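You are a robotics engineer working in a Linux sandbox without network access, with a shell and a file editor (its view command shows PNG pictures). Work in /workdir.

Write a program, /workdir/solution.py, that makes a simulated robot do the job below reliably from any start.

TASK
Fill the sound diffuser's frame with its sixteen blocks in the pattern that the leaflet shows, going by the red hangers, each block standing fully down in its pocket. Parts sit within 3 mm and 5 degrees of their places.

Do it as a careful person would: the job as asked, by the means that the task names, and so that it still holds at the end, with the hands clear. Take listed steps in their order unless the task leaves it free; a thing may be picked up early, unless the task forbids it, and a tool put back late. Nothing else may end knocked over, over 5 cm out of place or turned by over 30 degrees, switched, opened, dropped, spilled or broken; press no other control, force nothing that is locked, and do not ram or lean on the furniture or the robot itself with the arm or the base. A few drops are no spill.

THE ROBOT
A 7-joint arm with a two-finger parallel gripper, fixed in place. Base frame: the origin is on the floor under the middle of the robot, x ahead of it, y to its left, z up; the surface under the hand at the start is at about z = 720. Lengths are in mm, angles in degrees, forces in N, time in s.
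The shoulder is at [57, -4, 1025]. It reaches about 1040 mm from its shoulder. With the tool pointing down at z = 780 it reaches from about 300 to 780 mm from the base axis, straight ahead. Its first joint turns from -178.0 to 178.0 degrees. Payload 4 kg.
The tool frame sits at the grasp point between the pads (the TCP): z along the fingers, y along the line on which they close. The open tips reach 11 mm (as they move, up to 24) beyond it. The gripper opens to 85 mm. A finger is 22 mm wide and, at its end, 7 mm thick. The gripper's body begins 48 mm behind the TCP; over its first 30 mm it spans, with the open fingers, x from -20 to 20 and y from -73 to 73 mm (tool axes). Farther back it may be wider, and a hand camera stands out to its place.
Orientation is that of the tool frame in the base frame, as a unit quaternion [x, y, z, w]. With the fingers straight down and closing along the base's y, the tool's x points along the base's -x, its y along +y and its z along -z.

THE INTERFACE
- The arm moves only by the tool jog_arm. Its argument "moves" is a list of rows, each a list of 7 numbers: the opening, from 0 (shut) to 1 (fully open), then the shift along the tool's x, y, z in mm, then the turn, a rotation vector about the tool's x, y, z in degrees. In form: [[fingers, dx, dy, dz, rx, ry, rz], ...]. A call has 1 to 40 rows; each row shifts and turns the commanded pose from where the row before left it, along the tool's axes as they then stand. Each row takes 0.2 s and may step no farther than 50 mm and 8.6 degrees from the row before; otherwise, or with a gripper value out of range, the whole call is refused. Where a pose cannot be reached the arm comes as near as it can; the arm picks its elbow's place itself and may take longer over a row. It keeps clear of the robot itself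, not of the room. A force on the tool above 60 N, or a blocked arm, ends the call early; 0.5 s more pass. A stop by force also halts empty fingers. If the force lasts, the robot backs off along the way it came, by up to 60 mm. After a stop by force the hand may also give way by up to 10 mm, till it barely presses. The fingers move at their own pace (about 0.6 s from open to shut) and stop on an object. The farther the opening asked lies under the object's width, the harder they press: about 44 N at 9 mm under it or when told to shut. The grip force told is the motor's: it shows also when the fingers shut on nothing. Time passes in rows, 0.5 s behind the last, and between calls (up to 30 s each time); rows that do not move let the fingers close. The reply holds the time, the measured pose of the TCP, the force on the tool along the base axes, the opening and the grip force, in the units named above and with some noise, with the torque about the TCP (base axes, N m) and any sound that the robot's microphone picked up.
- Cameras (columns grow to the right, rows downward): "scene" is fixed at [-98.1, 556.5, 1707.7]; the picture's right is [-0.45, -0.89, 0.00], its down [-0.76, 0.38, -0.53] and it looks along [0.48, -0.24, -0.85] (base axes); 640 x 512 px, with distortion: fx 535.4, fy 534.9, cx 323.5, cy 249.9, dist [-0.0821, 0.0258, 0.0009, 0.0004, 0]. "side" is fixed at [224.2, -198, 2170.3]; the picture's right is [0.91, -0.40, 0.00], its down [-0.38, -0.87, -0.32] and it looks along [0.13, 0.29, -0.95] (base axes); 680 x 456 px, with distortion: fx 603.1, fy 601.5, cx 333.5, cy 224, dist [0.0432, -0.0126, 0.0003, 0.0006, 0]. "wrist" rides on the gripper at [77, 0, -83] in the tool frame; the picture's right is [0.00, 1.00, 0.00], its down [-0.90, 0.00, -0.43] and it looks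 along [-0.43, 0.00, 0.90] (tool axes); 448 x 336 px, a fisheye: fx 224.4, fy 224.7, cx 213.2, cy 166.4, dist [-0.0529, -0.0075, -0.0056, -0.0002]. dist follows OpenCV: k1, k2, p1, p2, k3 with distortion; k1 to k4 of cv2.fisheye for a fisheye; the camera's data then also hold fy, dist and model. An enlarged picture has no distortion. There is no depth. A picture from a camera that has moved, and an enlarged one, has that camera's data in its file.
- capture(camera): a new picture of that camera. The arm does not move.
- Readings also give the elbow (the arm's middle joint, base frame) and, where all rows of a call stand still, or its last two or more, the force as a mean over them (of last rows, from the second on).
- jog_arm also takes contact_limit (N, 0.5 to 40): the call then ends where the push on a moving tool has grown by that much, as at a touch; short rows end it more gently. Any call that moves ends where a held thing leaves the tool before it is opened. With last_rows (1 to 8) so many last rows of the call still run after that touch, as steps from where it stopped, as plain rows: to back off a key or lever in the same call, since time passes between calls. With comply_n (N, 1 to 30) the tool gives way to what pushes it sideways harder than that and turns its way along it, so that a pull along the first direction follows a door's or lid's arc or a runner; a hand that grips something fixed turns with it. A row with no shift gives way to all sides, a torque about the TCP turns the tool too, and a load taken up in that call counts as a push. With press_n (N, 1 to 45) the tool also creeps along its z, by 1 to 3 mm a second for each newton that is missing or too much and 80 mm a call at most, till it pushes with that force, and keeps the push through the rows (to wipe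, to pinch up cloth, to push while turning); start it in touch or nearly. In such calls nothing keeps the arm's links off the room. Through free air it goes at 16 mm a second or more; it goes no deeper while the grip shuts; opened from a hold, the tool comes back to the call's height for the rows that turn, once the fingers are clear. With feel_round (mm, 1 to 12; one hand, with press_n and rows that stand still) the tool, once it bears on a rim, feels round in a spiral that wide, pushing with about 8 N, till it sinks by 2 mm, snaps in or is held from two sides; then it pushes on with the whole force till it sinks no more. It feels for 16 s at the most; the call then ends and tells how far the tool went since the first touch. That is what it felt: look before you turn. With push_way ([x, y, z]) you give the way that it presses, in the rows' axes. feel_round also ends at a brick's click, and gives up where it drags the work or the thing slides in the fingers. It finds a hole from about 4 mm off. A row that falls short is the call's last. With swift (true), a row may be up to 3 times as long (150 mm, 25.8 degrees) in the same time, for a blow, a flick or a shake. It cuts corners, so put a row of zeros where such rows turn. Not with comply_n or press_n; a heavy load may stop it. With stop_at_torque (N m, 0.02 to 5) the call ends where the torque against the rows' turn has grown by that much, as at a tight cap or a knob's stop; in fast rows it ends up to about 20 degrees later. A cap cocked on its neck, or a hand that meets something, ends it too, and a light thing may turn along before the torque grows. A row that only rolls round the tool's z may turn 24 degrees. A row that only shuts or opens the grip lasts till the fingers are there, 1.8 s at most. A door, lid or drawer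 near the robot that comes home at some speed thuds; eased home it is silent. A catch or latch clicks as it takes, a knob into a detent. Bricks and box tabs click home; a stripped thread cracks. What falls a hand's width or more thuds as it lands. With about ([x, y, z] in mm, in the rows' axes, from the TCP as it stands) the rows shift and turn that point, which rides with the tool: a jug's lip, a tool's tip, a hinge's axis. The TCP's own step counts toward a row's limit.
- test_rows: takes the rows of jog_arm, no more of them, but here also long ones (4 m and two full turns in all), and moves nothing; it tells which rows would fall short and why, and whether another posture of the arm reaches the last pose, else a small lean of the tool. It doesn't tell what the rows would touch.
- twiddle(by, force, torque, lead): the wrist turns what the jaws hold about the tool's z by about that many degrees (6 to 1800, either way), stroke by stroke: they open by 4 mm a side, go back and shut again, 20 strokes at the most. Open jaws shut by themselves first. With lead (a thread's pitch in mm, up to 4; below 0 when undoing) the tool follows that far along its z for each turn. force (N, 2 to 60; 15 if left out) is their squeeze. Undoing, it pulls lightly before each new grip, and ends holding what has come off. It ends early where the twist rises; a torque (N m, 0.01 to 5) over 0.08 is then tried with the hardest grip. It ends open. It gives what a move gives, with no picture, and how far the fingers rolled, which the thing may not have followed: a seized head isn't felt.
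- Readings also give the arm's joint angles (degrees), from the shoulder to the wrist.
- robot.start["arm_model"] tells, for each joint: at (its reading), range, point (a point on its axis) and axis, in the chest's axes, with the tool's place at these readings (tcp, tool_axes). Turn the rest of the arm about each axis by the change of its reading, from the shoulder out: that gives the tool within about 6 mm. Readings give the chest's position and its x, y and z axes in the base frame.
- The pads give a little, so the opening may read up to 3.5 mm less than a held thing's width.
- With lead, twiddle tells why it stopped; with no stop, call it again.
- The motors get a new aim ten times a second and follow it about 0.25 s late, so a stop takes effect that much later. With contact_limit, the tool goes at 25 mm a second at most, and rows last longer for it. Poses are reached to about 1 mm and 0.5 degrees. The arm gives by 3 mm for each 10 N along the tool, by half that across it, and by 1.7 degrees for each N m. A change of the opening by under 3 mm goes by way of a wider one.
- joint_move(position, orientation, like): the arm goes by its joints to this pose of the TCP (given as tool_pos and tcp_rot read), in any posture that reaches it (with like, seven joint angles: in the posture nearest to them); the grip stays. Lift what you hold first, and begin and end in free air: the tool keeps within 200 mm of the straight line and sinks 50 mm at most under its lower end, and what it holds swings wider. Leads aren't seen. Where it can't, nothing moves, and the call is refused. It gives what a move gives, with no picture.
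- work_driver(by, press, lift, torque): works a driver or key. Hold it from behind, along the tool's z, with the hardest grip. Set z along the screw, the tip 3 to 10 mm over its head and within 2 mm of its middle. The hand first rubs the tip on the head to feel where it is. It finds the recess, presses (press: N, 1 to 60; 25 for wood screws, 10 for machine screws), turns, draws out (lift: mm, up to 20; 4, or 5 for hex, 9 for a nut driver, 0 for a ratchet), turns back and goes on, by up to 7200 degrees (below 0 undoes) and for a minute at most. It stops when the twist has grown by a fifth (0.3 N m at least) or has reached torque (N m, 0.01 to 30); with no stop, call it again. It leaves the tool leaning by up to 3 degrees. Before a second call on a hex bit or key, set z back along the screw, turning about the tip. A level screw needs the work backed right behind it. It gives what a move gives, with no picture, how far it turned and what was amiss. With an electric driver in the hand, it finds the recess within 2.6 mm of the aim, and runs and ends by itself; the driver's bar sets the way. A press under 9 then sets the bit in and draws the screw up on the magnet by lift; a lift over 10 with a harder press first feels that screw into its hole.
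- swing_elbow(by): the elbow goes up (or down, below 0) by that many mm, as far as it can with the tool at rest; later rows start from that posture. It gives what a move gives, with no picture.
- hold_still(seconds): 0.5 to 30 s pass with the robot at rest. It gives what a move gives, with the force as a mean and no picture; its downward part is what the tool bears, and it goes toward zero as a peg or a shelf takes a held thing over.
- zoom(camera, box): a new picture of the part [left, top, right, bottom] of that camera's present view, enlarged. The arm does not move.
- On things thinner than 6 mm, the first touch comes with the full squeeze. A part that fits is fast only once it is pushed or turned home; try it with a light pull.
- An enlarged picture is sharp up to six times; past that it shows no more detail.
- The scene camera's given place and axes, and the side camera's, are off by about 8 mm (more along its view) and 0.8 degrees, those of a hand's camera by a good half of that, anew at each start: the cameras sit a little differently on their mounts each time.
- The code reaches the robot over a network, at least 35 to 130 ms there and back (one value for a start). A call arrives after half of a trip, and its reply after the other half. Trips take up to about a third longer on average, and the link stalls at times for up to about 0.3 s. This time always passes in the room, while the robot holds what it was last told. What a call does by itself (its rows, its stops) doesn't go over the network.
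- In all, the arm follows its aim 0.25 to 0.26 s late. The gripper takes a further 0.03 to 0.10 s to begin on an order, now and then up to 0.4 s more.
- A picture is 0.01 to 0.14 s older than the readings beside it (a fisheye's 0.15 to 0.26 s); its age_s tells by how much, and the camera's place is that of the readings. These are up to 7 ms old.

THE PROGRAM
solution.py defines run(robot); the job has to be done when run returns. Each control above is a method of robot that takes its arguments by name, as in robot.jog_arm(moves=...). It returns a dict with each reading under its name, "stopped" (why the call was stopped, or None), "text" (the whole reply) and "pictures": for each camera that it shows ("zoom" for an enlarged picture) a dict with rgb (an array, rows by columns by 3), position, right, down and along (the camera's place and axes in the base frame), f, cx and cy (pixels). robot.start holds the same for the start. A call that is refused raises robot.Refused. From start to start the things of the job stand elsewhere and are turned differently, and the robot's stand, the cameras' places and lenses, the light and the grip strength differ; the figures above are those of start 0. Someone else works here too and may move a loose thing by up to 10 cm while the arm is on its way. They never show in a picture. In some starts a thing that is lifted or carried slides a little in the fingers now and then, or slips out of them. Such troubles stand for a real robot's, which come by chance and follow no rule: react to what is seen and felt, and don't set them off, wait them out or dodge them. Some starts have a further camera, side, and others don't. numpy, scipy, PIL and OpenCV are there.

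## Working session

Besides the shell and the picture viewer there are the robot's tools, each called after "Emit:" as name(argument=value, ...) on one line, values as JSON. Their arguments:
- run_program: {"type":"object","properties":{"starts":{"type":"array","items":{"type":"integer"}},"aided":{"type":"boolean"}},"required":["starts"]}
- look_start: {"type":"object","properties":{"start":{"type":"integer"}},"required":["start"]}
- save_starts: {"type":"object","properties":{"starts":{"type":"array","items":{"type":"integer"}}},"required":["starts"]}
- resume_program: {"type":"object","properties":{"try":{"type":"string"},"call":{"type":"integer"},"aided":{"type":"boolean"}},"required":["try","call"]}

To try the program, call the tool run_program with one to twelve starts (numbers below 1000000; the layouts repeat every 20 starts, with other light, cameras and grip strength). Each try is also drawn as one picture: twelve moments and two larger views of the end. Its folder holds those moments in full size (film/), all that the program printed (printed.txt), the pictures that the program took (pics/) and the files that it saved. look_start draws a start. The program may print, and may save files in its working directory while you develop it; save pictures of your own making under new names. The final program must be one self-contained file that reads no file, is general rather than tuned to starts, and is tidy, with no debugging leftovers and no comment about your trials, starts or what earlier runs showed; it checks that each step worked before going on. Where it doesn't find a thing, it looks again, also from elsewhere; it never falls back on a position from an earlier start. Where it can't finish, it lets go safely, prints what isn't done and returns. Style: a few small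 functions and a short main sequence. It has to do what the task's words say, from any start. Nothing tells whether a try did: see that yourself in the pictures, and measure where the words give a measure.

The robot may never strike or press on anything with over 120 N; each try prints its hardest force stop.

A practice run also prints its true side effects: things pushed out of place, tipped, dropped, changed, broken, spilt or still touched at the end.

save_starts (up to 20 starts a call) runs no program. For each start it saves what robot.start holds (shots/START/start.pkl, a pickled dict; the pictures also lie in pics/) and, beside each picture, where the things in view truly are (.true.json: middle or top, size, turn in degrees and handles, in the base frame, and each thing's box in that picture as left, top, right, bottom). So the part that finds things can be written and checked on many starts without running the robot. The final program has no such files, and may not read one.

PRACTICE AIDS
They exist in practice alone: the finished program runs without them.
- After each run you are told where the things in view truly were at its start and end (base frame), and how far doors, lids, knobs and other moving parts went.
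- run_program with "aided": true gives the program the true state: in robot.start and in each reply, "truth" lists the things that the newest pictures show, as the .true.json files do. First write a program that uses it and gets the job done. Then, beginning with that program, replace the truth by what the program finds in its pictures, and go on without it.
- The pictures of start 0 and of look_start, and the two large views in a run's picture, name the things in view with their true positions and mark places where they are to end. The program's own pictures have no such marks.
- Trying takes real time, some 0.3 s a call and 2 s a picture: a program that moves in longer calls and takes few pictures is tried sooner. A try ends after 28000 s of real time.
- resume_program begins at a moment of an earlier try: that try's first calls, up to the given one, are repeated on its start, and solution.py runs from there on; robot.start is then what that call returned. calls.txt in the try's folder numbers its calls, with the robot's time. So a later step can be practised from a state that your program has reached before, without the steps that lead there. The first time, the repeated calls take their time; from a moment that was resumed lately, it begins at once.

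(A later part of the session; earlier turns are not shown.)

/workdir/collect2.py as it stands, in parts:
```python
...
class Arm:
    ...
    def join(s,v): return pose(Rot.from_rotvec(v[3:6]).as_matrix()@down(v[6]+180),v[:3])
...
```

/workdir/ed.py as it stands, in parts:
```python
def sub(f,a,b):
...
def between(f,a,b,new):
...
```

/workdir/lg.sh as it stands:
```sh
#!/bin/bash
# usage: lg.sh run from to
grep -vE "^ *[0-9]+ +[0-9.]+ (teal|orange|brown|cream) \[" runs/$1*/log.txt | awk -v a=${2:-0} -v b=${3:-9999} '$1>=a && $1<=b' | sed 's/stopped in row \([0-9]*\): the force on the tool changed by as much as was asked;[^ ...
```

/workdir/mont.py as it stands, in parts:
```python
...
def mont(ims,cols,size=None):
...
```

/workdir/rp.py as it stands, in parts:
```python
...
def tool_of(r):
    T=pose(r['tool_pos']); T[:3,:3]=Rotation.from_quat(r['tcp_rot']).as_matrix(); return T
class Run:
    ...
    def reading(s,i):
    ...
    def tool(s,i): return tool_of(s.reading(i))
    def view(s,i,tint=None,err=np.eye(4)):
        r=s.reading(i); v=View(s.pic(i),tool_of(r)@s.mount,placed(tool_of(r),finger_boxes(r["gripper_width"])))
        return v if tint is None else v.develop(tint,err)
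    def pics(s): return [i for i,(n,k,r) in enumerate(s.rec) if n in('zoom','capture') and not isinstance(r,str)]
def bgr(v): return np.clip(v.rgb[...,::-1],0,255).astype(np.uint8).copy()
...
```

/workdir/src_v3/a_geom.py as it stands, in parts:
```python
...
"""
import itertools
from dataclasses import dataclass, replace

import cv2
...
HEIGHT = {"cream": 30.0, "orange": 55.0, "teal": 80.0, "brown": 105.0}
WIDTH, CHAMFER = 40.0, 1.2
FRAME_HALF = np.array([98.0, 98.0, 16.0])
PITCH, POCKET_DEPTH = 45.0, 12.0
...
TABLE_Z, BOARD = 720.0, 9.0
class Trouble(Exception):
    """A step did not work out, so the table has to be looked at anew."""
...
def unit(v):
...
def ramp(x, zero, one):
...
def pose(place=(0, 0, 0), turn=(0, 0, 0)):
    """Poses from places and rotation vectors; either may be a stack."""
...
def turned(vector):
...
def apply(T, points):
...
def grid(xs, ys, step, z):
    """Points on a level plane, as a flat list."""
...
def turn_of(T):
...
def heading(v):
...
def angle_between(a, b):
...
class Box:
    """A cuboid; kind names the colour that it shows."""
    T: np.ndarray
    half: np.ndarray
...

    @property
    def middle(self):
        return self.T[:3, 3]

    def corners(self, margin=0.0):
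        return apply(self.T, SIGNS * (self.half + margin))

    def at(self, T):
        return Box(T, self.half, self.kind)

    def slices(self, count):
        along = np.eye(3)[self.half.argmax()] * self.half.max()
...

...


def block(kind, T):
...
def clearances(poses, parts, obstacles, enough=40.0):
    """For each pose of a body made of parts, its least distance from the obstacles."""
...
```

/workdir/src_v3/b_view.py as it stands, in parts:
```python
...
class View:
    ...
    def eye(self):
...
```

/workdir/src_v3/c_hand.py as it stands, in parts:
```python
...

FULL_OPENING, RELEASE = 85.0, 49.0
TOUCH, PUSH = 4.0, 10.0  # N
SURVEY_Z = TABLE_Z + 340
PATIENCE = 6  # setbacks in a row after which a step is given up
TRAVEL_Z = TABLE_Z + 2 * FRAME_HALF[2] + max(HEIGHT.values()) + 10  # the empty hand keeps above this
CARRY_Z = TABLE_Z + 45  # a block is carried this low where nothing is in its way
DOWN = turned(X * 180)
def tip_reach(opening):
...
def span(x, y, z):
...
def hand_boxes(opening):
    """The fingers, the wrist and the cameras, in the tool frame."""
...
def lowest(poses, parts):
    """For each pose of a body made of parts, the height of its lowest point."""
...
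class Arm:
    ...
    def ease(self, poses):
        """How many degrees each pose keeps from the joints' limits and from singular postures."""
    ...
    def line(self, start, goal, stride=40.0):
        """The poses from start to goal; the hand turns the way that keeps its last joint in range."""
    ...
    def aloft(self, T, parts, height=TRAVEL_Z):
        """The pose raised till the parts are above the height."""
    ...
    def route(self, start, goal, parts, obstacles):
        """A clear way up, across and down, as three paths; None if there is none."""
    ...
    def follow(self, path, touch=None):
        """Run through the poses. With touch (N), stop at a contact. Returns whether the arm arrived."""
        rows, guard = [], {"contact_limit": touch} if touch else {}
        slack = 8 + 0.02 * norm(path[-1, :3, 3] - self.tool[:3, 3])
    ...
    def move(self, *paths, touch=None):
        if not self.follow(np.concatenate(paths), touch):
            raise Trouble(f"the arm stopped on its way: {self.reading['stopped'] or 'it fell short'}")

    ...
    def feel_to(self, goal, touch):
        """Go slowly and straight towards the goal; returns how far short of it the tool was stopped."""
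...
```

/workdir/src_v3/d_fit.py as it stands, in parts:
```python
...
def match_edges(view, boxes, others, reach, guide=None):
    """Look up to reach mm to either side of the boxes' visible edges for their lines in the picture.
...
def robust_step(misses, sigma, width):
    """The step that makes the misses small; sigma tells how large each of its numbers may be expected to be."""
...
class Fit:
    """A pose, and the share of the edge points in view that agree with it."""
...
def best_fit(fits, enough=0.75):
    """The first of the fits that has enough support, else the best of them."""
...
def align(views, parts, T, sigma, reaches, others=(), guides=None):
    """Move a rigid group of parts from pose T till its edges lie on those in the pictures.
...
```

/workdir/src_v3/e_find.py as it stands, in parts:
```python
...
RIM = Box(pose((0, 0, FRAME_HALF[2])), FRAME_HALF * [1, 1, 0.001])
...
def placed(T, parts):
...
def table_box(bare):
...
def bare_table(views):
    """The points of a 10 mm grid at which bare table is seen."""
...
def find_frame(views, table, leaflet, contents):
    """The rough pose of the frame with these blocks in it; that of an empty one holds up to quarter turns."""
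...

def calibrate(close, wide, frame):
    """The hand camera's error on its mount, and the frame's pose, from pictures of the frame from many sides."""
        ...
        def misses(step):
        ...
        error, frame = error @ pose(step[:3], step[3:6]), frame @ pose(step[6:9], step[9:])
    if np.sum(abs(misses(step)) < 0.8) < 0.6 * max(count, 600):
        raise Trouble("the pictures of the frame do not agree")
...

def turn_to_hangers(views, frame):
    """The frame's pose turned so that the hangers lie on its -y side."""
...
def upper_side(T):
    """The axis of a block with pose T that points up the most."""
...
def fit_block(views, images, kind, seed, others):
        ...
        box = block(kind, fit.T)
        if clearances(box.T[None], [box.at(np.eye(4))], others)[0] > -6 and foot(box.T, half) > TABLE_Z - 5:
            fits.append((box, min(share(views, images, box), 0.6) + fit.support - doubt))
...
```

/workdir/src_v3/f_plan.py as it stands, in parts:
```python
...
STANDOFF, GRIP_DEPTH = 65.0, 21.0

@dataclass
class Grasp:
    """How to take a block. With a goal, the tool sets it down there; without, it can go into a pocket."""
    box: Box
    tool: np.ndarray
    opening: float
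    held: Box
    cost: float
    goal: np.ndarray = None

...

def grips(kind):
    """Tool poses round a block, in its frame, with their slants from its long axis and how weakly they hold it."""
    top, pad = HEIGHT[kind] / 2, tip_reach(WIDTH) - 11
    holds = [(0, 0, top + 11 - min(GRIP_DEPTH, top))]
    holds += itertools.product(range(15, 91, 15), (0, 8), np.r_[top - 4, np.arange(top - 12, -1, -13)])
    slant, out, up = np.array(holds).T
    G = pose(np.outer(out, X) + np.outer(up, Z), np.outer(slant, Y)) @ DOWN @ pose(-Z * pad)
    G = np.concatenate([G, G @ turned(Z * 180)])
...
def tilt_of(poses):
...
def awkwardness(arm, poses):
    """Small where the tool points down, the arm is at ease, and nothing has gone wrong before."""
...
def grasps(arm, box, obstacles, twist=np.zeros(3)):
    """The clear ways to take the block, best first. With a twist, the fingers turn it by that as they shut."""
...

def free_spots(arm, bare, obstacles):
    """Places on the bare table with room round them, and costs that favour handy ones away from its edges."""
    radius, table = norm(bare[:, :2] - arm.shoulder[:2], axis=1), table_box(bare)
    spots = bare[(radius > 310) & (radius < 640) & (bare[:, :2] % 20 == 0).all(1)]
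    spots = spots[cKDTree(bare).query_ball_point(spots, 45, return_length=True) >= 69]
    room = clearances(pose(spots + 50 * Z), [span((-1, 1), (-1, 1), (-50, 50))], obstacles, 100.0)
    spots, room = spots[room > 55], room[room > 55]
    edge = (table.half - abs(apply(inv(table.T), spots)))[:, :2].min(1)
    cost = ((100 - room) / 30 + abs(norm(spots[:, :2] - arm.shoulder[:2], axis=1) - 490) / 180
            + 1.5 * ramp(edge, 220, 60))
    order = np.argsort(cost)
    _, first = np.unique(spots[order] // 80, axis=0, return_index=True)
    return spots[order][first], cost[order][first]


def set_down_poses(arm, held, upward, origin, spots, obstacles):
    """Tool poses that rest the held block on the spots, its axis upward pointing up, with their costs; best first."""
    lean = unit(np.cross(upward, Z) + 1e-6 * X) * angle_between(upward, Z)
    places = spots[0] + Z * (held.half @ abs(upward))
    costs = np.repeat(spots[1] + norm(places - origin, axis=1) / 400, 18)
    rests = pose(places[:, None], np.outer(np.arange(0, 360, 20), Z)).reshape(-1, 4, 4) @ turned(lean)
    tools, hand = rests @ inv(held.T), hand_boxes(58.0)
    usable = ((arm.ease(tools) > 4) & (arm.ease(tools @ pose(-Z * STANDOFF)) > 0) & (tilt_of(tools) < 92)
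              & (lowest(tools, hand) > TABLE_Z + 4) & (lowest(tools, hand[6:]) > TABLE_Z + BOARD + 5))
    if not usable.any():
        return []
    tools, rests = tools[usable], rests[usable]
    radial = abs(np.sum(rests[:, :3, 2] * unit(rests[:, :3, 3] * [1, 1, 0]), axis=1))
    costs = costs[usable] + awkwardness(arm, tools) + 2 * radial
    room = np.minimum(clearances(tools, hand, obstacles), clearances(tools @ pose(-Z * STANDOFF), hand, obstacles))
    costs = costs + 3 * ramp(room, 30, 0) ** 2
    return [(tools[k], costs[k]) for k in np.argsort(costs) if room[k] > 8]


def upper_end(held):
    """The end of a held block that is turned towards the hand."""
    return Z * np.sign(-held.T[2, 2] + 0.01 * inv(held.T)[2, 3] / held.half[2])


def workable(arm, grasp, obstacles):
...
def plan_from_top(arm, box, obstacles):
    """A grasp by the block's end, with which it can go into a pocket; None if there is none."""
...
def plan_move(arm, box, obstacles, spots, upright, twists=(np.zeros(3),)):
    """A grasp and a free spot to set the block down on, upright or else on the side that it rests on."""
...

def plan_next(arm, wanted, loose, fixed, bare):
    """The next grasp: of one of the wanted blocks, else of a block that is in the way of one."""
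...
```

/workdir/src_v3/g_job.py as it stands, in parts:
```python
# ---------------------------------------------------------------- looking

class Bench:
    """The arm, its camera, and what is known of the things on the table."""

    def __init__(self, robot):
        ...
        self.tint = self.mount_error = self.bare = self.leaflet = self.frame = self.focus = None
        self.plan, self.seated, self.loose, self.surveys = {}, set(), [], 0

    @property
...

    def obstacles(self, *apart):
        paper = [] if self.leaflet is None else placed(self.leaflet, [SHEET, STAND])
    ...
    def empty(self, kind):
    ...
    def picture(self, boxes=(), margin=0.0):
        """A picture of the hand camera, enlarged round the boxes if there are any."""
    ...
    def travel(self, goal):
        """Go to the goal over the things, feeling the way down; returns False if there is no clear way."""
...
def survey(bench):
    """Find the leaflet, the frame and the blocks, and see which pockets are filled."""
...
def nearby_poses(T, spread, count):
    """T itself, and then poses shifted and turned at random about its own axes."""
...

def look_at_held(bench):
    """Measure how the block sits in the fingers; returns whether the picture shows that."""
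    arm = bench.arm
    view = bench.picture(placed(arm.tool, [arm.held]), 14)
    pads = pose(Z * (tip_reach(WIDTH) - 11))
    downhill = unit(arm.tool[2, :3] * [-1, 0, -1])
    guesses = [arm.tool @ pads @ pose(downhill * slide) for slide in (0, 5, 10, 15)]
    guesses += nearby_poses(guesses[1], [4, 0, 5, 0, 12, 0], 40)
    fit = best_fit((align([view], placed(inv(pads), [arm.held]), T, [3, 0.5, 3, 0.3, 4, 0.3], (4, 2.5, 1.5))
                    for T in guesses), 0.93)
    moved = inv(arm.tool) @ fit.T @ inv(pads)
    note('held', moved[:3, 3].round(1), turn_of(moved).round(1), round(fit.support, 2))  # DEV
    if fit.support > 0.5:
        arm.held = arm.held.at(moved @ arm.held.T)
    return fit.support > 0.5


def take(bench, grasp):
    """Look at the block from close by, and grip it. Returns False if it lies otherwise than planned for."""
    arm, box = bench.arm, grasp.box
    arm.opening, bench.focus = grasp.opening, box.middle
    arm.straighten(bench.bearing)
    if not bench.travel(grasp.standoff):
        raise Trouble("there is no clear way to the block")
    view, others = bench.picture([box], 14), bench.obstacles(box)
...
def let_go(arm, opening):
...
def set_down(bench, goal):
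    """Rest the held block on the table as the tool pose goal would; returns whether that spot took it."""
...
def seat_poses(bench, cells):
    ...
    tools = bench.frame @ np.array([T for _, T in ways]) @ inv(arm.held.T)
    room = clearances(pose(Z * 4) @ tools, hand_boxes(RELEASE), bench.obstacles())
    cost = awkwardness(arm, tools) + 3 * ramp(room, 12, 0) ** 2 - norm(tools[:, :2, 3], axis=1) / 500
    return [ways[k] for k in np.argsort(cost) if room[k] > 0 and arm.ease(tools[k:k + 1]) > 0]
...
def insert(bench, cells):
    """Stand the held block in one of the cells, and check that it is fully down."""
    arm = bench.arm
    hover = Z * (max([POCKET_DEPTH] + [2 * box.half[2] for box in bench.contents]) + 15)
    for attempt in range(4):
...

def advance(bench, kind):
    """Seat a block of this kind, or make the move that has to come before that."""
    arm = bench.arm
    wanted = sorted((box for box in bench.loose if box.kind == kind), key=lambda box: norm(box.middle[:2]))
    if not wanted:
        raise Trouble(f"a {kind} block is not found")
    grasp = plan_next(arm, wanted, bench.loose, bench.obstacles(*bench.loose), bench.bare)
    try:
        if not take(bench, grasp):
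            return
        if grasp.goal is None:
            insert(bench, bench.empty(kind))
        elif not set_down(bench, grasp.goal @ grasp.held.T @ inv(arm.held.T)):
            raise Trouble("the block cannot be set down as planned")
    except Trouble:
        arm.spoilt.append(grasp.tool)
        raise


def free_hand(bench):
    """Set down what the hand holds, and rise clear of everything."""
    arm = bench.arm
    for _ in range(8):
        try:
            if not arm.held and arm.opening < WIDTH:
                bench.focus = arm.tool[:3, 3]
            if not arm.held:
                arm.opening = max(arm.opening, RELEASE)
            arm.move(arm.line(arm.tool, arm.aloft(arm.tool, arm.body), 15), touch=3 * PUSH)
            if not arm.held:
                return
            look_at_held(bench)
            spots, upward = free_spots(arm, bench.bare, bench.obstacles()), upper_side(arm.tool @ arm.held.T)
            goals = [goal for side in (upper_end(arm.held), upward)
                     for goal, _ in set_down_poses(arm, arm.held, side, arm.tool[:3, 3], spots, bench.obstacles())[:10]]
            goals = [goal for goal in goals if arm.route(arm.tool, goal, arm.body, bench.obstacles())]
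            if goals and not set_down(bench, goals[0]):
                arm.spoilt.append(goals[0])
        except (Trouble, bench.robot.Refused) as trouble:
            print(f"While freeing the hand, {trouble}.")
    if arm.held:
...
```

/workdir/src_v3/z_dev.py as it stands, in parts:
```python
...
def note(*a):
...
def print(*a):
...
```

View /workdir/pics/t36.png

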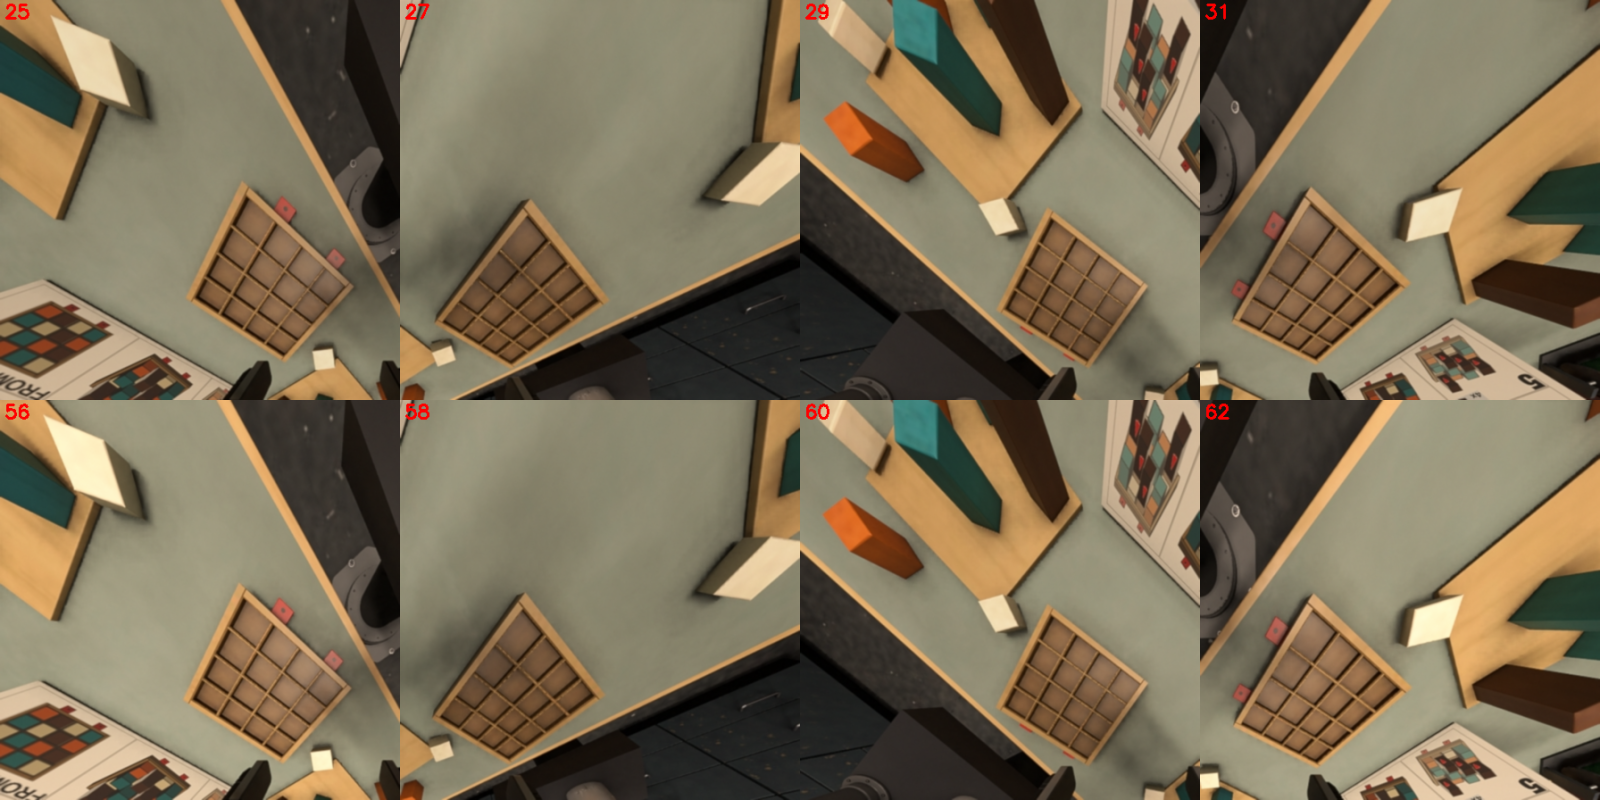

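```bash
cd /workdir && cat > t37.py <<'E'
from rp import *
src=open('src/e_find.py').read()
src=src.replace("    if np.sum(abs(misses(step)) < 0.8) < 0.6","    print('   agree',np.sum(abs(misses(step)) < 0.8),count,round(np.sum(abs(misses(step)) < 0.8)/count,2),error[:3,3].round(1),turn_of(error).round(2),frame[:3,3].round(1),turn_of(frame).round(1))\n    if np.sum(abs(misses(step)) < 0.8) < 0.6")
exec(src)
for d in sys.argv[1:]:
    R=Run(d); S=R.state[0]
    idx=[i for i in R.pics() if i<S['last']]
    wide=[i for i in idx if R.rec[i][0]=='capture' and R.rec[i][1]['camera']=='wrist']
    close=[i for i in idx if R.rec[i][0]=='zoom'][:4]
    W=[R.view(i,S['tint']) for i in wide]; C=[R.view(i,S['tint']) for i in close]
    table=table_box(bare_table(W)); rough=find_frame(W,table,S['leaflet'],[])
    print(d,'rough',rough[:3,3].round(1),turn_of(rough).round(1))
    try: calibrate(C,W,rough)
    except Trouble as t: print(t)
E
python t37.py 009_start{40,43,47,48,49,51,52,53,55,56,57,59}
```

```text
009_start40 rough [495.5 279.9 736. ] [  -0.    -0.  -163.3]
   agree 3103 3286 0.94 [ 2.5 -4.5  0.2] [-0.1   0.4   0.12] [494.6 283.2 736. ] [  -0.    -0.  -164.7]
009_start43 rough [449.4 -31.7 736. ] [  0.   0. -41.]
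   agree 2274 2494 0.91 [-1.8  1.7 -6.2] [-0.19  0.11  0.14] [441.9 -32.9 736. ] [  0.   0. -41.]
009_start47 rough [415.6 -18.7 736. ] [  -0.   -0. -137.]
   agree 2487 2515 0.99 [-1.3 -1.1 -3.9] [ 0.12 -0.09  0.32] [411.5 -16.7 736. ] [  -0.    -0.  -137.9]
009_start48 rough [ 449.6 -174.1  736. ] [  0.    0.  107.7]
   agree 2608 2704 0.96 [-4.5 -2.  -0.1] [ 0.22 -0.44  0.5 ] [ 448.2 -166.1  736. ] [  0.    0.  107.1]
009_start49 rough [399.3 -53.9 736. ] [  -0.    -0.  -105.2]
   agree 2263 2424 0.93 [-0.4  1.  -6.5] [-0.51  0.    0.34] [396.4 -54.2 736. ] [  -0.    -0.  -104.6]
009_start51 rough [509.5 -66.7 736. ] [  0.    0.  173.6]
   agree 2781 3084 0.9 [ 5.5  4.5 -5.4] [-0.17 -0.25  0.32] [500.5 -69.4 736. ] [  0.    0.  172.5]
009_start52 rough [506.1 -41.3 736. ] [  0.    0.  171.8]
   agree 2681 2903 0.92 [2.9 0.8 0.6] [-0.15 -0.03 -0.08] [496.1 -40.5 736. ] [  0.    0.  170.9]
009_start53 rough [488.4  -4.5 736. ] [  0.    0.  -89.7]
   agree 2635 2717 0.97 [ 4.3 -2.2 -3. ] [-0.06 -0.04 -0.31] [485.7  -5.3 736. ] [ -0.   -0.  -90.4]
009_start55 rough [382.3 309.5 736. ] [0.  0.  7.3]
   agree 2547 2735 0.93 [-2.8  0.7 -6.5] [-0.37  0.24  0.13] [379.8 307.5 736. ] [0.  0.  7.3]
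009_start56 rough [426.7  27.8 736. ] [  0.    0.  -76.8]
   agree 1277 2283 0.56 [-1.4 11.2  1.6] [ 2.86  1.26 -0.03] [421.8  27.3 736. ] [  0.    0.  -76.4]
the pictures of the frame do not agree
009_start57 rough [410.   46.1 736. ] [  0.    0.  173.8]
   agree 2333 2385 0.98 [-0.7 -4.2 -2.2] [ 0.1   0.38 -0.21] [405.5  36.6 736. ] [  0.    0.  174.1]
009_start59 rough [ 410.6 -120.6  736. ] [ -0.   -0.  -97.1]
   agree 2290 2432 0.94 [ 3.9  0.1 -2.6] [-0.21 -0.19 -0.15] [ 400.9 -119.9  736. ] [ -0.   -0.  -97.5]
```

```bash
cd /workdir && ./lg.sh 009_start53 424 440 200 | grep -v survey;  grep -E " survey " runs/009_start53/log.txt | sed -E "s/\('(teal|orange|cream)'[^)]*\),? ?//g"; cat > t36.py <<'E'
from rp import *
R=Run('009_start53')
ims=[]
for i in R.pics():
    if 396<=i<=425 and R.rec[i][0]=='zoom':
        im=bgr(R.view(i)); im=np.clip((im/255.)**0.7*255,0,255).astype(np.uint8); cv2.putText(im,str(i),(5,20),0,0.7,(0,0,255),2); ims.append(im)
for i in range(404,428):
    n,k,r=R.rec[i]
    if n=='jog_arm': print(i,len(k['moves']),k.get('contact_limit'),r['tool_pos'],r['gripper_width'],r['force'],(r['stopped'] or '')[:30], tilt_of(R.tool(i)[None]).round(1))
cv2.imwrite('pics/t36.png',mont(ims[:6],3,448))
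E
python t36.py
```

```text
 427  840.2 set down [ 360. -380.  740.] tilt [2.] 9.2 TOUCH [0.5, 1.0, 0.0] [-18.5, 52.0, 47.9, 98.7, -45.5, 51.5, -54.4]
 429  846.8 held [ 0.1 -0.  -0. ] [-0.1 -0.4  0. ] 1.0
 432  852.7 held [ 0. -0. -0.] [-0.1  0.  -0. ] 1.0
 434  855.7 set down [ 420. -520.  740.] tilt [2.] 0.8 TOUCH [0.9, -0.1, 0.7] [-32.3, 66.2, 48.0, 62.3, -44.2, 68.6, -64.0]
  37   75.5 survey 0 [('brown', 595.9, -349.9, 781.5, 0), ('brown', 544.6, 511.0, 772.5, 0), ('brown', 595.9, -426.5, 781.5, 0), ('brown', 678.5, 298.1, 749.0, 90), ]
 307  593.8 survey 11 [('brown', 544.3, 510.8, 772.5, 0), ('brown', 596.1, -349.2, 781.5, 0), ('brown', 596.2, -426.0, 781.5, 0), ('brown', 678.7, 298.1, 748.6, 90)]
 467  918.9 survey 15 [('brown', 420.3, -521.7, 740.0, 90)]
 534 1055.5 survey 16 []
404 8 4.0 [485.9, -223.0, 783.1] 40.4 [0.3, 0.3, -1.0]  [0.3]
406 3 4.0 [485.6, -226.3, 776.6] 40.4 [0.0, -0.2, -0.3]  [3.5]
407 3 4.0 [485.6, -224.8, 777.6] 40.4 [-0.3, 0.1, -1.2]  [3.5]
408 3 4.0 [485.3, -225.2, 776.8] 40.4 [-1.0, 0.0, 0.1]  [3.5]
409 4 4.0 [485.8, -225.2, 774.6] 40.0 [0.2, -0.1, -1.7] stopped in row 2: the force on [3.5]
410 13 30.0 [487.1, -224.7, 912.5] 40.0 [-0.2, -0.4, -0.6]  [3.5]
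412 29 None [605.8, -172.8, 809.4] 40.0 [-0.2, 0.6, -0.5]  [4.4]
413 4 4.0 [604.3, -170.7, 788.4] 40.0 [0.0, -0.4, -0.7]  [4.1]
415 3 4.0 [605.7, -170.3, 776.5] 40.0 [0.7, -0.6, -0.2]  [4.3]
416 3 4.0 [605.2, -171.5, 776.5] 40.0 [1.0, 0.6, -0.1]  [4.1]
417 4 4.0 [605.0, -171.2, 773.1] 40.0 [0.5, -0.4, -1.1] stopped in row 2: the force on [4.1]
418 13 30.0 [604.1, -171.6, 911.8] 40.0 [-0.6, -0.1, -0.2]  [4.1]
420 21 None [381.2, -361.7, 810.1] 40.0 [-0.6, 0.4, -1.1]  [1.7]
421 4 4.0 [382.5, -362.2, 788.3] 40.0 [-0.1, -0.5, -0.4]  [2.4]
423 3 4.0 [380.6, -361.1, 776.7] 40.0 [0.5, 0.4, -0.8]  [2.1]
424 3 4.0 [382.3, -361.7, 775.7] 40.0 [-0.8, -0.1, -0.9]  [1.6]
425 3 4.0 [382.4, -361.5, 776.6] 40.0 [-0.7, 0.2, -0.5]  [2.]
426 4 4.0 [382.2, -361.5, 773.7] 40.0 [0.5, 1.0, 0.0] stopped in row 2: the force on [1.8]
427 13 30.0 [383.2, -361.2, 913.0] 40.0 [-0.5, 0.6, -0.7]  [2.1]
```

View /workdir/pics/t36.png

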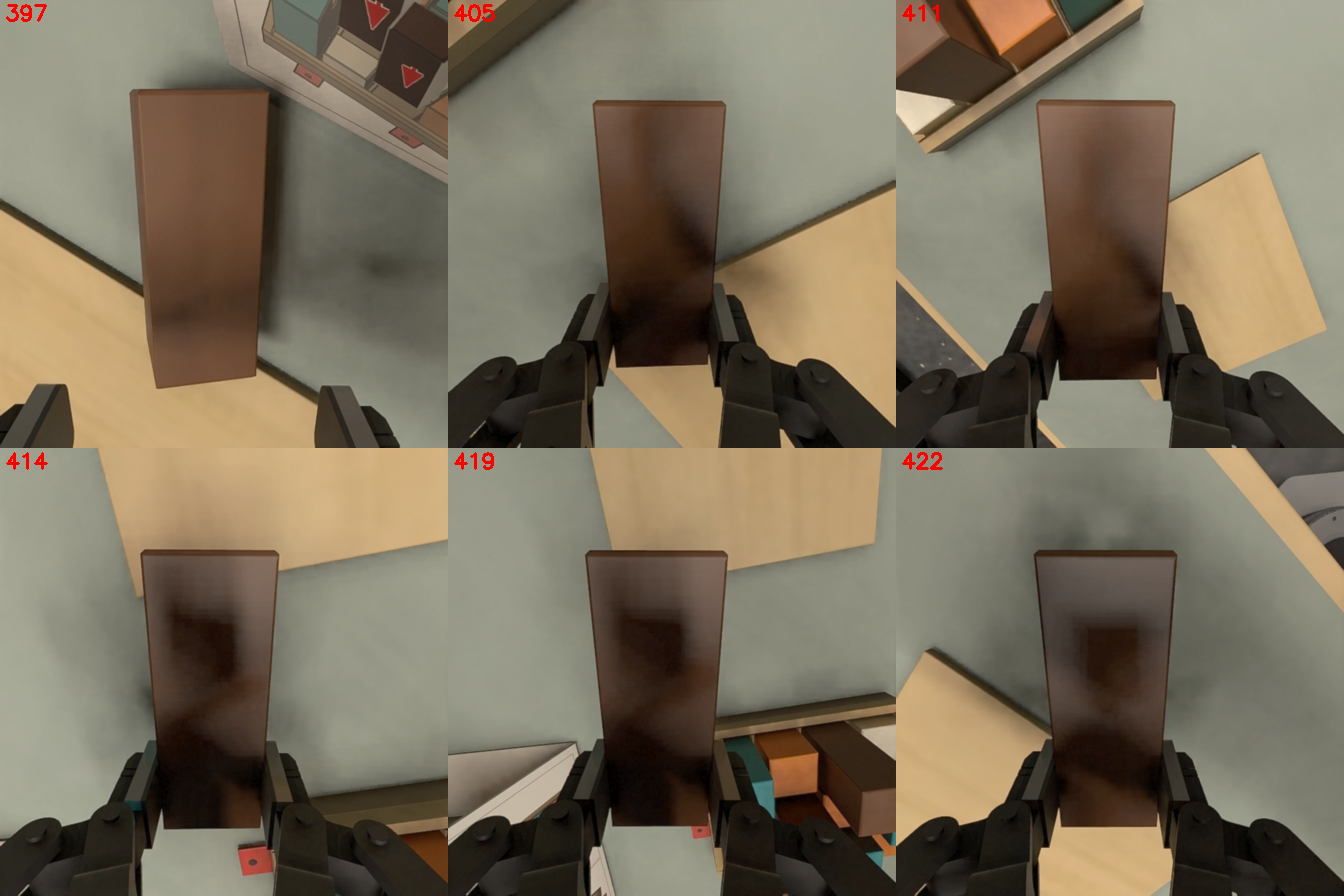

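```bash
cd /workdir && cat > e1.py <<'E'
from ed import *
# calibration: several starts, stricter acceptance
between('e_find.py','def calibrate(close, wide, frame):','def turn_to_hangers','''def fit_camera(close, wide, frame, reaches):
    """The hand camera's error on its mount and the frame's pose that suit the pictures, and their support."""
    error, sigma = np.eye(4), np.array([10, 10, 10, 1, 1, 1, 20, 20, 0, 0, 0, 10])
    for reach in reaches:
        found, count = [], 0
        for view in close + wide * (reach < 5):
            view.T = view.stated @ error
            if reach > 5:
                guide = cv2.GaussianBlur(1 - view.maps["table"], (0, 0), 1)
                points, planes, ok = match_edges(view, [Box(frame, FRAME_HALF)], (), reach, guide)
            else:
                points, planes, ok = match_edges(view, placed(frame, [RIM]), (), reach)
            found.append((inv(view.T) @ frame, apply(inv(frame), points[ok]), planes[ok] @ view.T[:3, :3]))
            count += len(ok)

        def misses(step):
            back, on = inv(pose(step[:3], step[3:6])), pose(step[6:9], step[9:])
            return np.concatenate([np.sum(apply(back @ T @ on, points) * planes, 1) for T, points, planes in found])

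        step = robust_step(misses, sigma, max(0.5, reach / 4))
        error, frame = error @ pose(step[:3], step[3:6]), frame @ pose(step[6:9], step[9:])
    return error, Fit(frame, np.sum(abs(misses(step)) < 0.8) / max(count, 600))


def calibrate(close, wide, frame):
    """The hand camera's error on its mount, and the frame's pose, from pictures of the frame from many sides."""
    reaches = (25, 14, 9, 7, 4, 2.5, 1.5, 1.5)
    error, fit = max((fit_camera(close, wide, frame, reaches[k:]) for k in range(3)), key=lambda pair: pair[1].support)
    note('calibration', round(fit.support, 2))  # DEV
    if fit.support < 0.75:
        raise Trouble("the pictures of the frame do not agree")
    return error, fit.T


''')
# spots
between('f_plan.py','def free_spots(','def upper_end','''def free_spots(arm, bare, obstacles):
    """Places on the bare table with room round them, handy ones away from its edges first."""
    table, far = table_box(bare), norm(bare[:, :2] - arm.shoulder[:2], axis=1)
    places = bare[(far > 310) & (far < 640) & (bare[:, :2] % 20 == 0).all(1)]
    around = grid((-800, 800), (-800, 800), 10, TABLE_Z)
    radius = cKDTree(around[cKDTree(bare).query(around)[0] > 1]).query(places)[0]
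    room = clearances(pose(places + 50 * Z), [span((-1, 1), (-1, 1), (-50, 50))], obstacles, 100.0)
    edge = (table.half - abs(apply(inv(table.T), places)))[:, :2].min(1)
    cost = ((100 - room) / 30 + abs(norm(places[:, :2] - arm.shoulder[:2], axis=1) - 490) / 180
            + 1.5 * ramp(edge, 220, 60) + 0.5 * ramp(radius, 75, 45))
    spots = {}
    for k in np.argsort(cost):
        if radius[k] > 45 and room[k] > 55:
            spots.setdefault(tuple(places[k] // 80), Spot(places[k], radius[k], cost[k]))
    return list(spots.values())


def set_down_poses(arm, held, upward, origin, spots, obstacles):
    """Tool poses that rest the held block on the spots, its axis upward pointing up, with their costs; best first."""
    spots = [spot for spot in spots if spot.radius > norm(held.half * (1 - abs(upward))) + 10]
    if not spots:
        return []
    lean = unit(np.cross(upward, Z) + 1e-6 * X) * angle_between(upward, Z)
    places = np.array([spot.place for spot in spots]) + Z * (held.half @ abs(upward))
    costs = np.repeat([spot.cost for spot in spots] + norm(places - origin, axis=1) / 400, 18)
    rests = pose(places[:, None], np.outer(np.arange(0, 360, 20), Z)).reshape(-1, 4, 4) @ turned(lean)
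    tools, hand = rests @ inv(held.T), hand_boxes(58.0)
    usable = ((arm.ease(tools) > 4) & (arm.ease(tools @ pose(-Z * STANDOFF)) > 0) & (tilt_of(tools) < 92)
              & (lowest(tools, hand) > TABLE_Z + 4) & (lowest(tools, hand[6:]) > TABLE_Z + BOARD + 5))
    if not usable.any():
        return []
    tools, rests = tools[usable], rests[usable]
    radial = abs(np.sum(rests[:, :3, 2] * unit(rests[:, :3, 3] * [1, 1, 0]), axis=1))
    room = np.minimum(clearances(tools, hand, obstacles), clearances(tools @ pose(-Z * STANDOFF), hand, obstacles))
    costs = costs[usable] + awkwardness(arm, tools) + 2 * radial + 3 * ramp(room, 30, 0) ** 2
    return [(tools[k], costs[k]) for k in np.argsort(costs) if room[k] > 8]


''')
sub('f_plan.py','''def grips(kind):''','''@dataclass
class Spot:
    """A place for a block, with the radius of the bare table round it."""
    place: np.ndarray
    radius: float
    cost: float


def grips(kind):''')
between('f_plan.py','def plan_next(',None,'''def plan_next(arm, kind, wanted, loose, fixed, bare):
    """The next grasp: of one of the wanted blocks, else of a block that is in the way of one; None if there is none.

    Only a block of the given kind may be taken for a pocket; others are taken to be set down on the table.
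    """
    def others(*boxes):
        return [box for box in loose + fixed if box not in boxes]

    def plans():
        yield from (plan_from_top(arm, box, others(box)) for box in wanted if box.kind == kind)
        spots = free_spots(arm, bare, others())
        for upright, box in itertools.product((True, False), wanted):
            yield plan_move(arm, box, others(box), spots, upright)
        for box in wanted:
            near = sorted((b for b in loose if b is not box and norm(b.middle - box.middle) < 220),
                          key=lambda b: (not grasps(arm, box, others(box, b)), norm(b.middle - box.middle)))
            away = [spot for spot in spots if norm(spot.place - box.middle) > 200]
            if grasps(arm, box, others(box, *near)):
                for blocker, upright in itertools.product(near, (True, False)):
                    yield plan_move(arm, blocker, others(blocker), away, upright)
        for box in wanted:
            twists = [axis * angle for axis in (box.T[:3, 2], Z) for angle in (-24, -12, 12, 24)]
            yield plan_move(arm, box, others(box), spots, False, twists)

    return next(filter(None, plans()), None)
''')
sub('c_hand.py','''            raise Trouble(f"the arm stopped on its way: {self.reading['stopped'] or 'it fell short'}")''',
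'''            raise Trouble("the arm was stopped on its way" if self.reading["stopped"] else "the arm fell short")''')
sub('c_hand.py','PATIENCE = 6  # setbacks in a row after which a step is given up\n','')
E
python e1.py; grep -n "plan_next\|free_spots" t10.py; cat t10.py
```

```text
29:            try: g=plan_next(arm,todo,b.loose,b.obstacles(*b.loose),b.bare)
from rp import *
import json,types,time
NAME=dict(low='cream',short='orange',medium='teal',tall='brown')
PL=['tcbo','obct','botc','ctob']; K={k[0]:k for k in HEIGHT}
def set_tool(arm,T): arm.reading=dict(arm.reading,tool_pos=T[:3,3],tcp_rot=Rotation.from_matrix(T[:3,:3]).as_quat())
def world(s,alt=0):
    st=pickle.load(open(f'shots/{s}/start.pkl','rb'))
    tr=json.load(open(glob.glob(f'shots/{s}/pics/*scene.true.json')[0]))['things']
    try: leaf,bare=pickle.load(open(f'shots/{s}/leaf2.pkl','rb'))
    except FileNotFoundError:
        vs=[View(st['pictures'][k]) for k in ('scene','side')]
        for v in vs: v.develop(table_tint([v],heading(np.array(tr[0]['centre']))))
        bare=bare_table(vs)
        images = [evidence(view, "leaflet") for view in vs]; places = over(table_box(bare), 70)[:, None]
        yaws = heading(places)[..., None] * Z + np.outer(np.arange(-150, -20, 20), Z)
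        leaf = climb(lambda P: coverage(vs, images, P @ SHEET.T, SHEET.half, 9), pose(places, yaws).reshape(-1, 4, 4),LEVEL * [30, 30, 0, 0, 0, 9])
        pickle.dump((leaf,bare),open(f'shots/{s}/leaf2.pkl','wb'))
    b=Bench(types.SimpleNamespace(start=st)); b.leaflet,b.bare=leaf,bare
    b.frame=pose(tr[0]['centre'],Z*tr[0]['yaw'])@pose((0,11,0)); b.plan={(c,r):K[PL[r][c]] for c,r in CELLS}
    b.loose=[block(NAME[t['name'].split()[0]],pose(t['centre'],Z*(t['yaw']+90*alt))@turned(X*(90 if t['tilt']>45 else 0))) for t in tr[1:]]
    return b
if __name__=='__main__':
  for s in ([int(a) for a in sys.argv[1:]] or range(20)):
    b=world(s); arm=b.arm; set_tool(arm,pose(b.frame[:3,3]+Z*200,Z*heading(b.frame[:3,3]))@DOWN); log=[]; t0=time.time(); H=[]
    for kind in HEIGHT:
        while len(log)<20:
            todo=sorted([x for x in b.loose if x.kind==kind],key=lambda x:norm(x.middle[:2]))
            if not todo: break
            try: g=plan_next(arm,todo,b.loose,b.obstacles(*b.loose),b.bare)
            except Trouble: x=todo[0]; log.append(f'FAIL{kind[0]}{round(norm(x.middle[:2]))}'); b.loose.remove(x); continue
            x=g.box; b.loose.remove(x); set_tool(arm,g.tool); arm.held=g.held
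            if g.goal is None:
                hover = Z * (max([POCKET_DEPTH] + [2 * box.half[2] for box in b.contents]) + 15)
                for cell,T in seat_poses(b,b.empty(kind)):
                    goal=pose(hover)@b.frame@T@inv(g.held.T); rt=arm.route(arm.tool,goal,arm.body,b.obstacles())
                    if rt: break
                else: log.append('NOSEAT'); continue
                b.seated.add(cell)
            else:
                goal=pose(Z*25)@g.goal; rt=arm.route(arm.tool,goal,arm.body,b.obstacles())
                r=round(norm(x.middle[:2])); p=x.middle.copy(); tw=norm(turn_of(inv(x.T)@g.tool@g.held.T)); x.T=g.goal@g.held.T
                how=('U' if abs(x.T[2,2])>.5 else 'L')+('!' if x.kind!=kind else '')+(f'~{tw:.0f}' if tw>1 else '')
                log.append(f'{how}{x.kind[0]}{r}>{norm(p-x.middle):.0f}'+('' if rt else 'NOROUTE')); b.loose.append(x)
            if rt: H+=list(lowest(rt[1],[g.held])-720)
            arm.held=None; set_tool(arm,goal@pose(-Z*40))
    print(s,' '.join(log),'H',np.percentile(H,[25,50,75,100]).round(),round(time.time()-t0,1),flush=True)
```

```bash
cd /workdir && cat > e2.py <<'E'
from ed import *
f='g_job.py'
between(f,'def look_at_held(bench):','def take(','''def look_at_held(bench):
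    """Measure how the block sits in the fingers; returns whether the picture shows that.

    The block may have slid downhill; any other change counts against a fit.
    """
    arm = bench.arm
    view, pads = bench.picture(placed(arm.tool, [arm.held]), 14), arm.tool @ pose(Z * PAD)
    part, downhill = arm.held.at(pose(-Z * PAD) @ arm.held.T), unit(arm.tool[2, :3] * [-1, 0, -1])

    def fit_from(guess):
        fit = align([view], [part], pads @ guess, [3, 0.5, 3, 0.3, 4, 0.3], (4, 2.5, 1.5))
        moved = inv(pads) @ fit.T
        astray = moved[:3, 3] - downhill * max(moved[:3, 3] @ downhill, 0)
        return Fit(moved, fit.support - 0.015 * norm(astray) - 0.01 * norm(turn_of(moved)))

    slides = [pose(downhill * slide) for slide in (0, 5, 10, 15)]
    best = best_fit(map(fit_from, slides + nearby_poses(slides[1], [4, 0, 5, 0, 12, 0], 40)), 0.95)
    note('held', best.T[:3, 3].round(1), turn_of(best.T).round(1), round(best.support, 2))  # DEV
    if best.support > 0.5:
        arm.held = arm.held.at(pose(Z * PAD) @ best.T @ part.T)
    return best.support > 0.5


''')
sub('c_hand.py','FULL_OPENING, RELEASE = 85.0, 49.0\n','FULL_OPENING, RELEASE = 85.0, 49.0\nPAD = 11.5  # how far beyond the TCP the pads\' middles lie when they hold a block\n')
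sub('f_plan.py','''    top, pad = HEIGHT[kind] / 2, tip_reach(WIDTH) - 11
''','''    top = HEIGHT[kind] / 2
''')
sub('f_plan.py','pose(-Z * pad)','pose(-Z * PAD)')
sub(f,'''    room = clearances(pose(Z * 4) @ tools, hand_boxes(RELEASE), bench.obstacles())
''','''    room = np.min([clearances(pose(Z * 4) @ tools, hand_boxes(RELEASE), bench.obstacles())]
                  + [clearances(pose(Z * lift) @ tools, arm.body, bench.loose) for lift in (0, 40, 80, 120)], axis=0)
''')
sub(f,'''max([POCKET_DEPTH] + [2 * box.half[2] for box in bench.contents]) + 15)''','''max([HEIGHT["cream"]] + [HEIGHT[box.kind] for box in bench.contents]) + 15)''')
sub(f,'''    def obstacles(self, *apart):''','''    @property
    def strays(self):
        """The loose blocks that lie on the frame."""
        over_frame = Box(self.frame @ pose(Z * 100), FRAME_HALF + Z * 84)
        return [box for box in self.loose if distance(box, [over_frame]) < 0]

    @property
    def kinds_left(self):
        return [kind for kind in HEIGHT if self.empty(kind) and self.setbacks[kind] < PATIENCE]

    def obstacles(self, *apart):''')
sub(f,'''        self.plan, self.seated, self.loose, self.surveys = {}, set(), [], 0
''','''        self.plan, self.seated, self.loose = {}, set(), []
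        self.surveys, self.setbacks = 0, Counter()
''')
sub(f,'''# ---------------------------------------------------------------- looking
''','''# ---------------------------------------------------------------- looking

PATIENCE = 6  # setbacks in a row after which a step is given up

''')
sub('a_geom.py','import itertools\n','import itertools\nfrom collections import Counter\n')
s=open('src/a_geom.py').read().rstrip('\n')+'''


def distance(box, others):
    """The box's least distance from the others; below zero where it reaches into one."""
    return clearances(np.eye(4)[None], [box], others)[0]
'''
open('src/a_geom.py','w').write(s)
sub('e_find.py','clearances(box.T[None], [box.at(np.eye(4))], others)[0] > -6','distance(box, others) > -6')
between(f,'def advance(bench, kind):',None,'''def advance(bench, kind):
    """Seat a block of this kind, or make the move that has to come before that."""
    arm, scene = bench.arm, (bench.loose, bench.obstacles(*bench.loose), bench.bare)
    wanted = sorted((box for box in bench.loose if box.kind == kind), key=lambda box: norm(box.middle[:2]))
    grasp = plan_next(arm, kind, bench.strays, *scene) or plan_next(arm, kind, wanted, *scene)
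    if not grasp:
        raise Trouble(f"no way is found to take a {kind} block" if wanted else f"a {kind} block is not found")
    try:
        if not take(bench, grasp):
            return
        if grasp.goal is None:
            insert(bench, bench.empty(kind))
        elif not set_down(bench, grasp.goal @ grasp.held.T @ inv(arm.held.T)):
            raise Trouble("the block cannot be set down as planned")
    except Trouble:
        arm.spoilt.append(grasp.tool)
        raise


def put_back(bench):
    """Try to set the held block down on a free spot, upright if the hand can do that."""
    arm, obstacles = bench.arm, bench.obstacles()
    look_at_held(bench)
    spots = free_spots(arm, bench.bare, obstacles)
    goals = (goal for upward in (upper_end(arm.held), upper_side(arm.tool @ arm.held.T))
             for goal, _ in set_down_poses(arm, arm.held, upward, arm.tool[:3, 3], spots, obstacles)[:10])
    goal = next((goal for goal in goals if arm.route(arm.tool, goal, arm.body, obstacles)), None)
    if goal is not None and not set_down(bench, goal):
        arm.spoilt.append(goal)


def lower_as_held(bench):
    """Go over a free spot, lower the held block as it hangs till it touches, and let go."""
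    arm = bench.arm
    for spot in free_spots(arm, bench.bare, bench.obstacles()):
        if bench.travel(arm.aloft(pose(spot.place, Z * heading(spot.place)) @ DOWN, arm.body)):
            break
    arm.feel_to(pose(Z * (TABLE_Z - arm.tool[2, 3])) @ arm.tool, TOUCH)
    let_go(arm, 60.0)


def free_hand(bench):
    """Set down what the hand holds, and rise clear of everything. Where a block fell is kept for a closer look."""
    arm = bench.arm
    for attempt in range(8):
        try:
            if not arm.held and arm.opening < WIDTH:
                bench.focus, arm.opening = arm.tool[:3, 3], RELEASE
            arm.move(arm.line(arm.tool, arm.aloft(arm.tool, arm.body), 15), touch=3 * PUSH)
            if not arm.held:
                return
            (put_back if attempt < 4 else lower_as_held)(bench)
        except (Trouble, bench.robot.Refused) as trouble:
            print(f"While freeing the hand, {trouble}.")


# ---------------------------------------------------------------- the job

def fill(bench, kind):
    """Seat all the blocks of this kind."""
    for _ in range(30):
        left = len(bench.empty(kind))
        if not left:
            return
        advance(bench, kind)
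        if len(bench.empty(kind)) < left:
            bench.setbacks[kind] = 0
    raise Trouble(f"the {kind} blocks are not all seated")


def report(bench):
    missing = [f"{len(bench.empty(kind))} {kind}" for kind in HEIGHT if bench.empty(kind)]
    if bench.setbacks["survey"]:
        print("Not done: the things on the table could not be made out.")
    if missing:
        print(f"Not done: {', '.join(missing)} block(s) are not in their pockets.")
    elif not bench.setbacks["survey"]:
        print("Done: all sixteen blocks stand in their pockets as the leaflet shows.")


def run(robot):
    bench = Bench(robot)
    while bench.setbacks["survey"] < PATIENCE and bench.surveys < 40:
        step = "survey"
        try:
            survey(bench)
            bench.setbacks[step] = 0
            if not bench.kinds_left:
                break
            for step in bench.kinds_left:
                fill(bench, step)
        except (Trouble, robot.Refused) as trouble:
            print(f"Looking again, because {trouble}.")
            bench.setbacks[step] += 1
        free_hand(bench)
    report(bench)
''')
E
python e2.py && python - <<'E'
s=open('t10.py').read()
s=s.replace("""            try: g=plan_next(arm,todo,b.loose,b.obstacles(*b.loose),b.bare)
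            except Trouble: x""","""            g=plan_next(arm,kind,b.strays,b.loose,b.obstacles(*b.loose),b.bare) or plan_next(arm,kind,todo,b.loose,b.obstacles(*b.loose),b.bare)
            if not g: x""").replace("max([POCKET_DEPTH] +","max([30] +")
open('t10.py','w').write(s)
E
python t10.py & 
cat > t37.py <<'E'
from rp import *
import time
for d in sys.argv[1:]:
    R=Run(d); S=R.state[0]
    idx=[i for i in R.pics() if i<S['last']]
    wide=[i for i in idx if R.rec[i][0]=='capture' and R.rec[i][1]['camera']=='wrist']
    close=[i for i in idx if R.rec[i][0]=='zoom'][:4]
    W=[R.view(i,S['tint']) for i in wide]; C=[R.view(i,S['tint']) for i in close]
    table=table_box(bare_table(W)); rough=find_frame(W,table,S['leaflet'],[])
    reaches = (25, 14, 9, 7, 4, 2.5, 1.5, 1.5); t=time.time()
    for k in range(3):
        e,f=fit_camera(C,W,rough,reaches[k:]); print(d,k,e[:3,3].round(1),turn_of(e).round(2),f.T[:3,3].round(1),round(f.support,2),round(time.time()-t,1))
E
python t37.py 009_start{40,43,51,56,57,59} > o1.txt; wait; cat o1.txt
```

```text
0 Ut745>345 Ub787>262 Ub808>286 Ub839>313 H [ 45.  57. 105. 153.] 12.5
1 Uo596>372 Ut431>210 Ub794>216 H [ 45.  81. 129. 153.] 8.0
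2 Ut672>388 U!b719>209 Ut787>339 Ub785>221 Ub818>353 Ub834>345 H [ 45.  69. 105. 152.] 17.8
3 Ut528>322 Ut662>97 Ub765>194 Ub814>270 Ub835>284 H [ 45.  57. 105. 153.] 10.8
4 Ut573>171 Ut665>240 Ub632>368 Ub755>163 Ub882>331 H [ 45.  57.  93. 153.] 12.0
5 Uo839>323 Ut848>536 Ub761>333 Ub774>261 Ub922>672 H [ 45.  57. 105. 153.] 14.3
6 U!b765>422 Uo813>265 Ut677>113 Ub862>265 H [ 45.  69. 129. 153.] 6.9
7 Ub658>315 Ub796>322 Ub844>335 H [ 45.  81. 117. 153.] 7.8
8 Ut504>355 Ub827>296 Ub842>423 H [ 45.  69. 117. 153.] 7.8
9 Uo787>401 Ub678>153 H [ 45.  73. 129. 153.] 6.4
10 U!b766>283 Ub794>306 Ub812>279 H [ 45.  81. 115. 153.] 13.7
11 Ub795>308 H [ 57.  93. 129. 153.] 4.4
12 Ut600>160 Ub750>184 Ub848>273 H [ 45.  57. 105. 153.] 5.6
13 Ub742>286 H [ 45.  69. 105. 153.] 2.8
14 Uo788>249 Ut589>136 Ub730>191 Ub875>257 Ub910>352 H [ 45.  57. 105. 153.] 9.4
15 Ub678>307 Ub750>261 Ub946>355 H [ 45.  81. 105. 153.] 8.5
16 Uo775>394 Ub796>660 Ub874>359 H [ 45.  81. 129. 153.] 10.3
17 Ut657>186 Ub618>207 Ub753>296 Ub770>208 H [ 45.  57. 105. 153.] 8.6
18 Uo524>364 Ut788>163 Ub767>159 Ub794>210 H [ 45.  69. 105. 153.] 6.1
19 U!t405>350 Uc280>368 Ub492>308 Ub847>414 L~12b799>205 Ub636>144 H [ 45.  81. 117. 153.] 10.4
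009_start40 0 [ 2.5 -4.5  0.3] [-0.1   0.4   0.12] [494.6 283.2 736. ] 0.95 0.8
009_start40 1 [ 2.5 -4.5  0.2] [-0.11  0.4   0.12] [494.6 283.2 736. ] 0.94 1.5
009_start40 2 [ 2.5 -4.5  0.3] [-0.11  0.39  0.12] [494.6 283.2 736. ] 0.95 2.3
009_start43 0 [-1.8  1.7 -6.2] [-0.19  0.11  0.14] [441.9 -32.9 736. ] 0.91 0.8
009_start43 1 [-1.8  1.7 -6.2] [-0.19  0.11  0.14] [441.9 -32.9 736. ] 0.91 1.7
009_start43 2 [-1.8  1.7 -6.2] [-0.19  0.11  0.14] [441.9 -32.9 736. ] 0.91 2.5
009_start51 0 [ 5.6  4.5 -5.4] [-0.17 -0.25  0.32] [500.5 -69.4 736. ] 0.91 0.9
009_start51 1 [ 5.6  4.5 -5.4] [-0.17 -0.25  0.32] [500.5 -69.4 736. ] 0.9 1.8
009_start51 2 [ 5.5  4.5 -5.4] [-0.17 -0.25  0.32] [500.5 -69.4 736. ] 0.89 2.7
009_start56 0 [ 4.  -1.7 -2.5] [0.29 0.34 0.03] [422.2  27.6 736. ] 0.99 1.0
009_start56 1 [ 4.  -1.8 -2.5] [0.29 0.34 0.03] [422.2  27.6 736. ] 0.99 2.1
009_start56 2 [ 4.  -1.8 -2.5] [0.29 0.35 0.03] [422.2  27.6 736. ] 0.99 2.9
009_start57 0 [-0.7 -4.2 -2.2] [ 0.1   0.38 -0.21] [405.5  36.6 736. ] 0.98 1.0
009_start57 1 [-0.7 -4.2 -2.2] [ 0.1   0.38 -0.21] [405.5  36.6 736. ] 0.98 1.9
009_start57 2 [-0.7 -4.2 -2.2] [ 0.1   0.38 -0.21] [405.5  36.6 736. ] 0.98 2.6
009_start59 0 [ 3.9  0.1 -2.6] [-0.22 -0.19 -0.15] [ 400.9 -119.9  736. ] 0.94 0.9
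009_start59 1 [ 3.9  0.1 -2.6] [-0.22 -0.19 -0.15] [ 400.9 -119.9  736. ] 0.94 2.2
009_start59 2 [ 3.9  0.1 -2.6] [-0.22 -0.19 -0.15] [ 400.9 -119.9  736. ] 0.95 3.2
```

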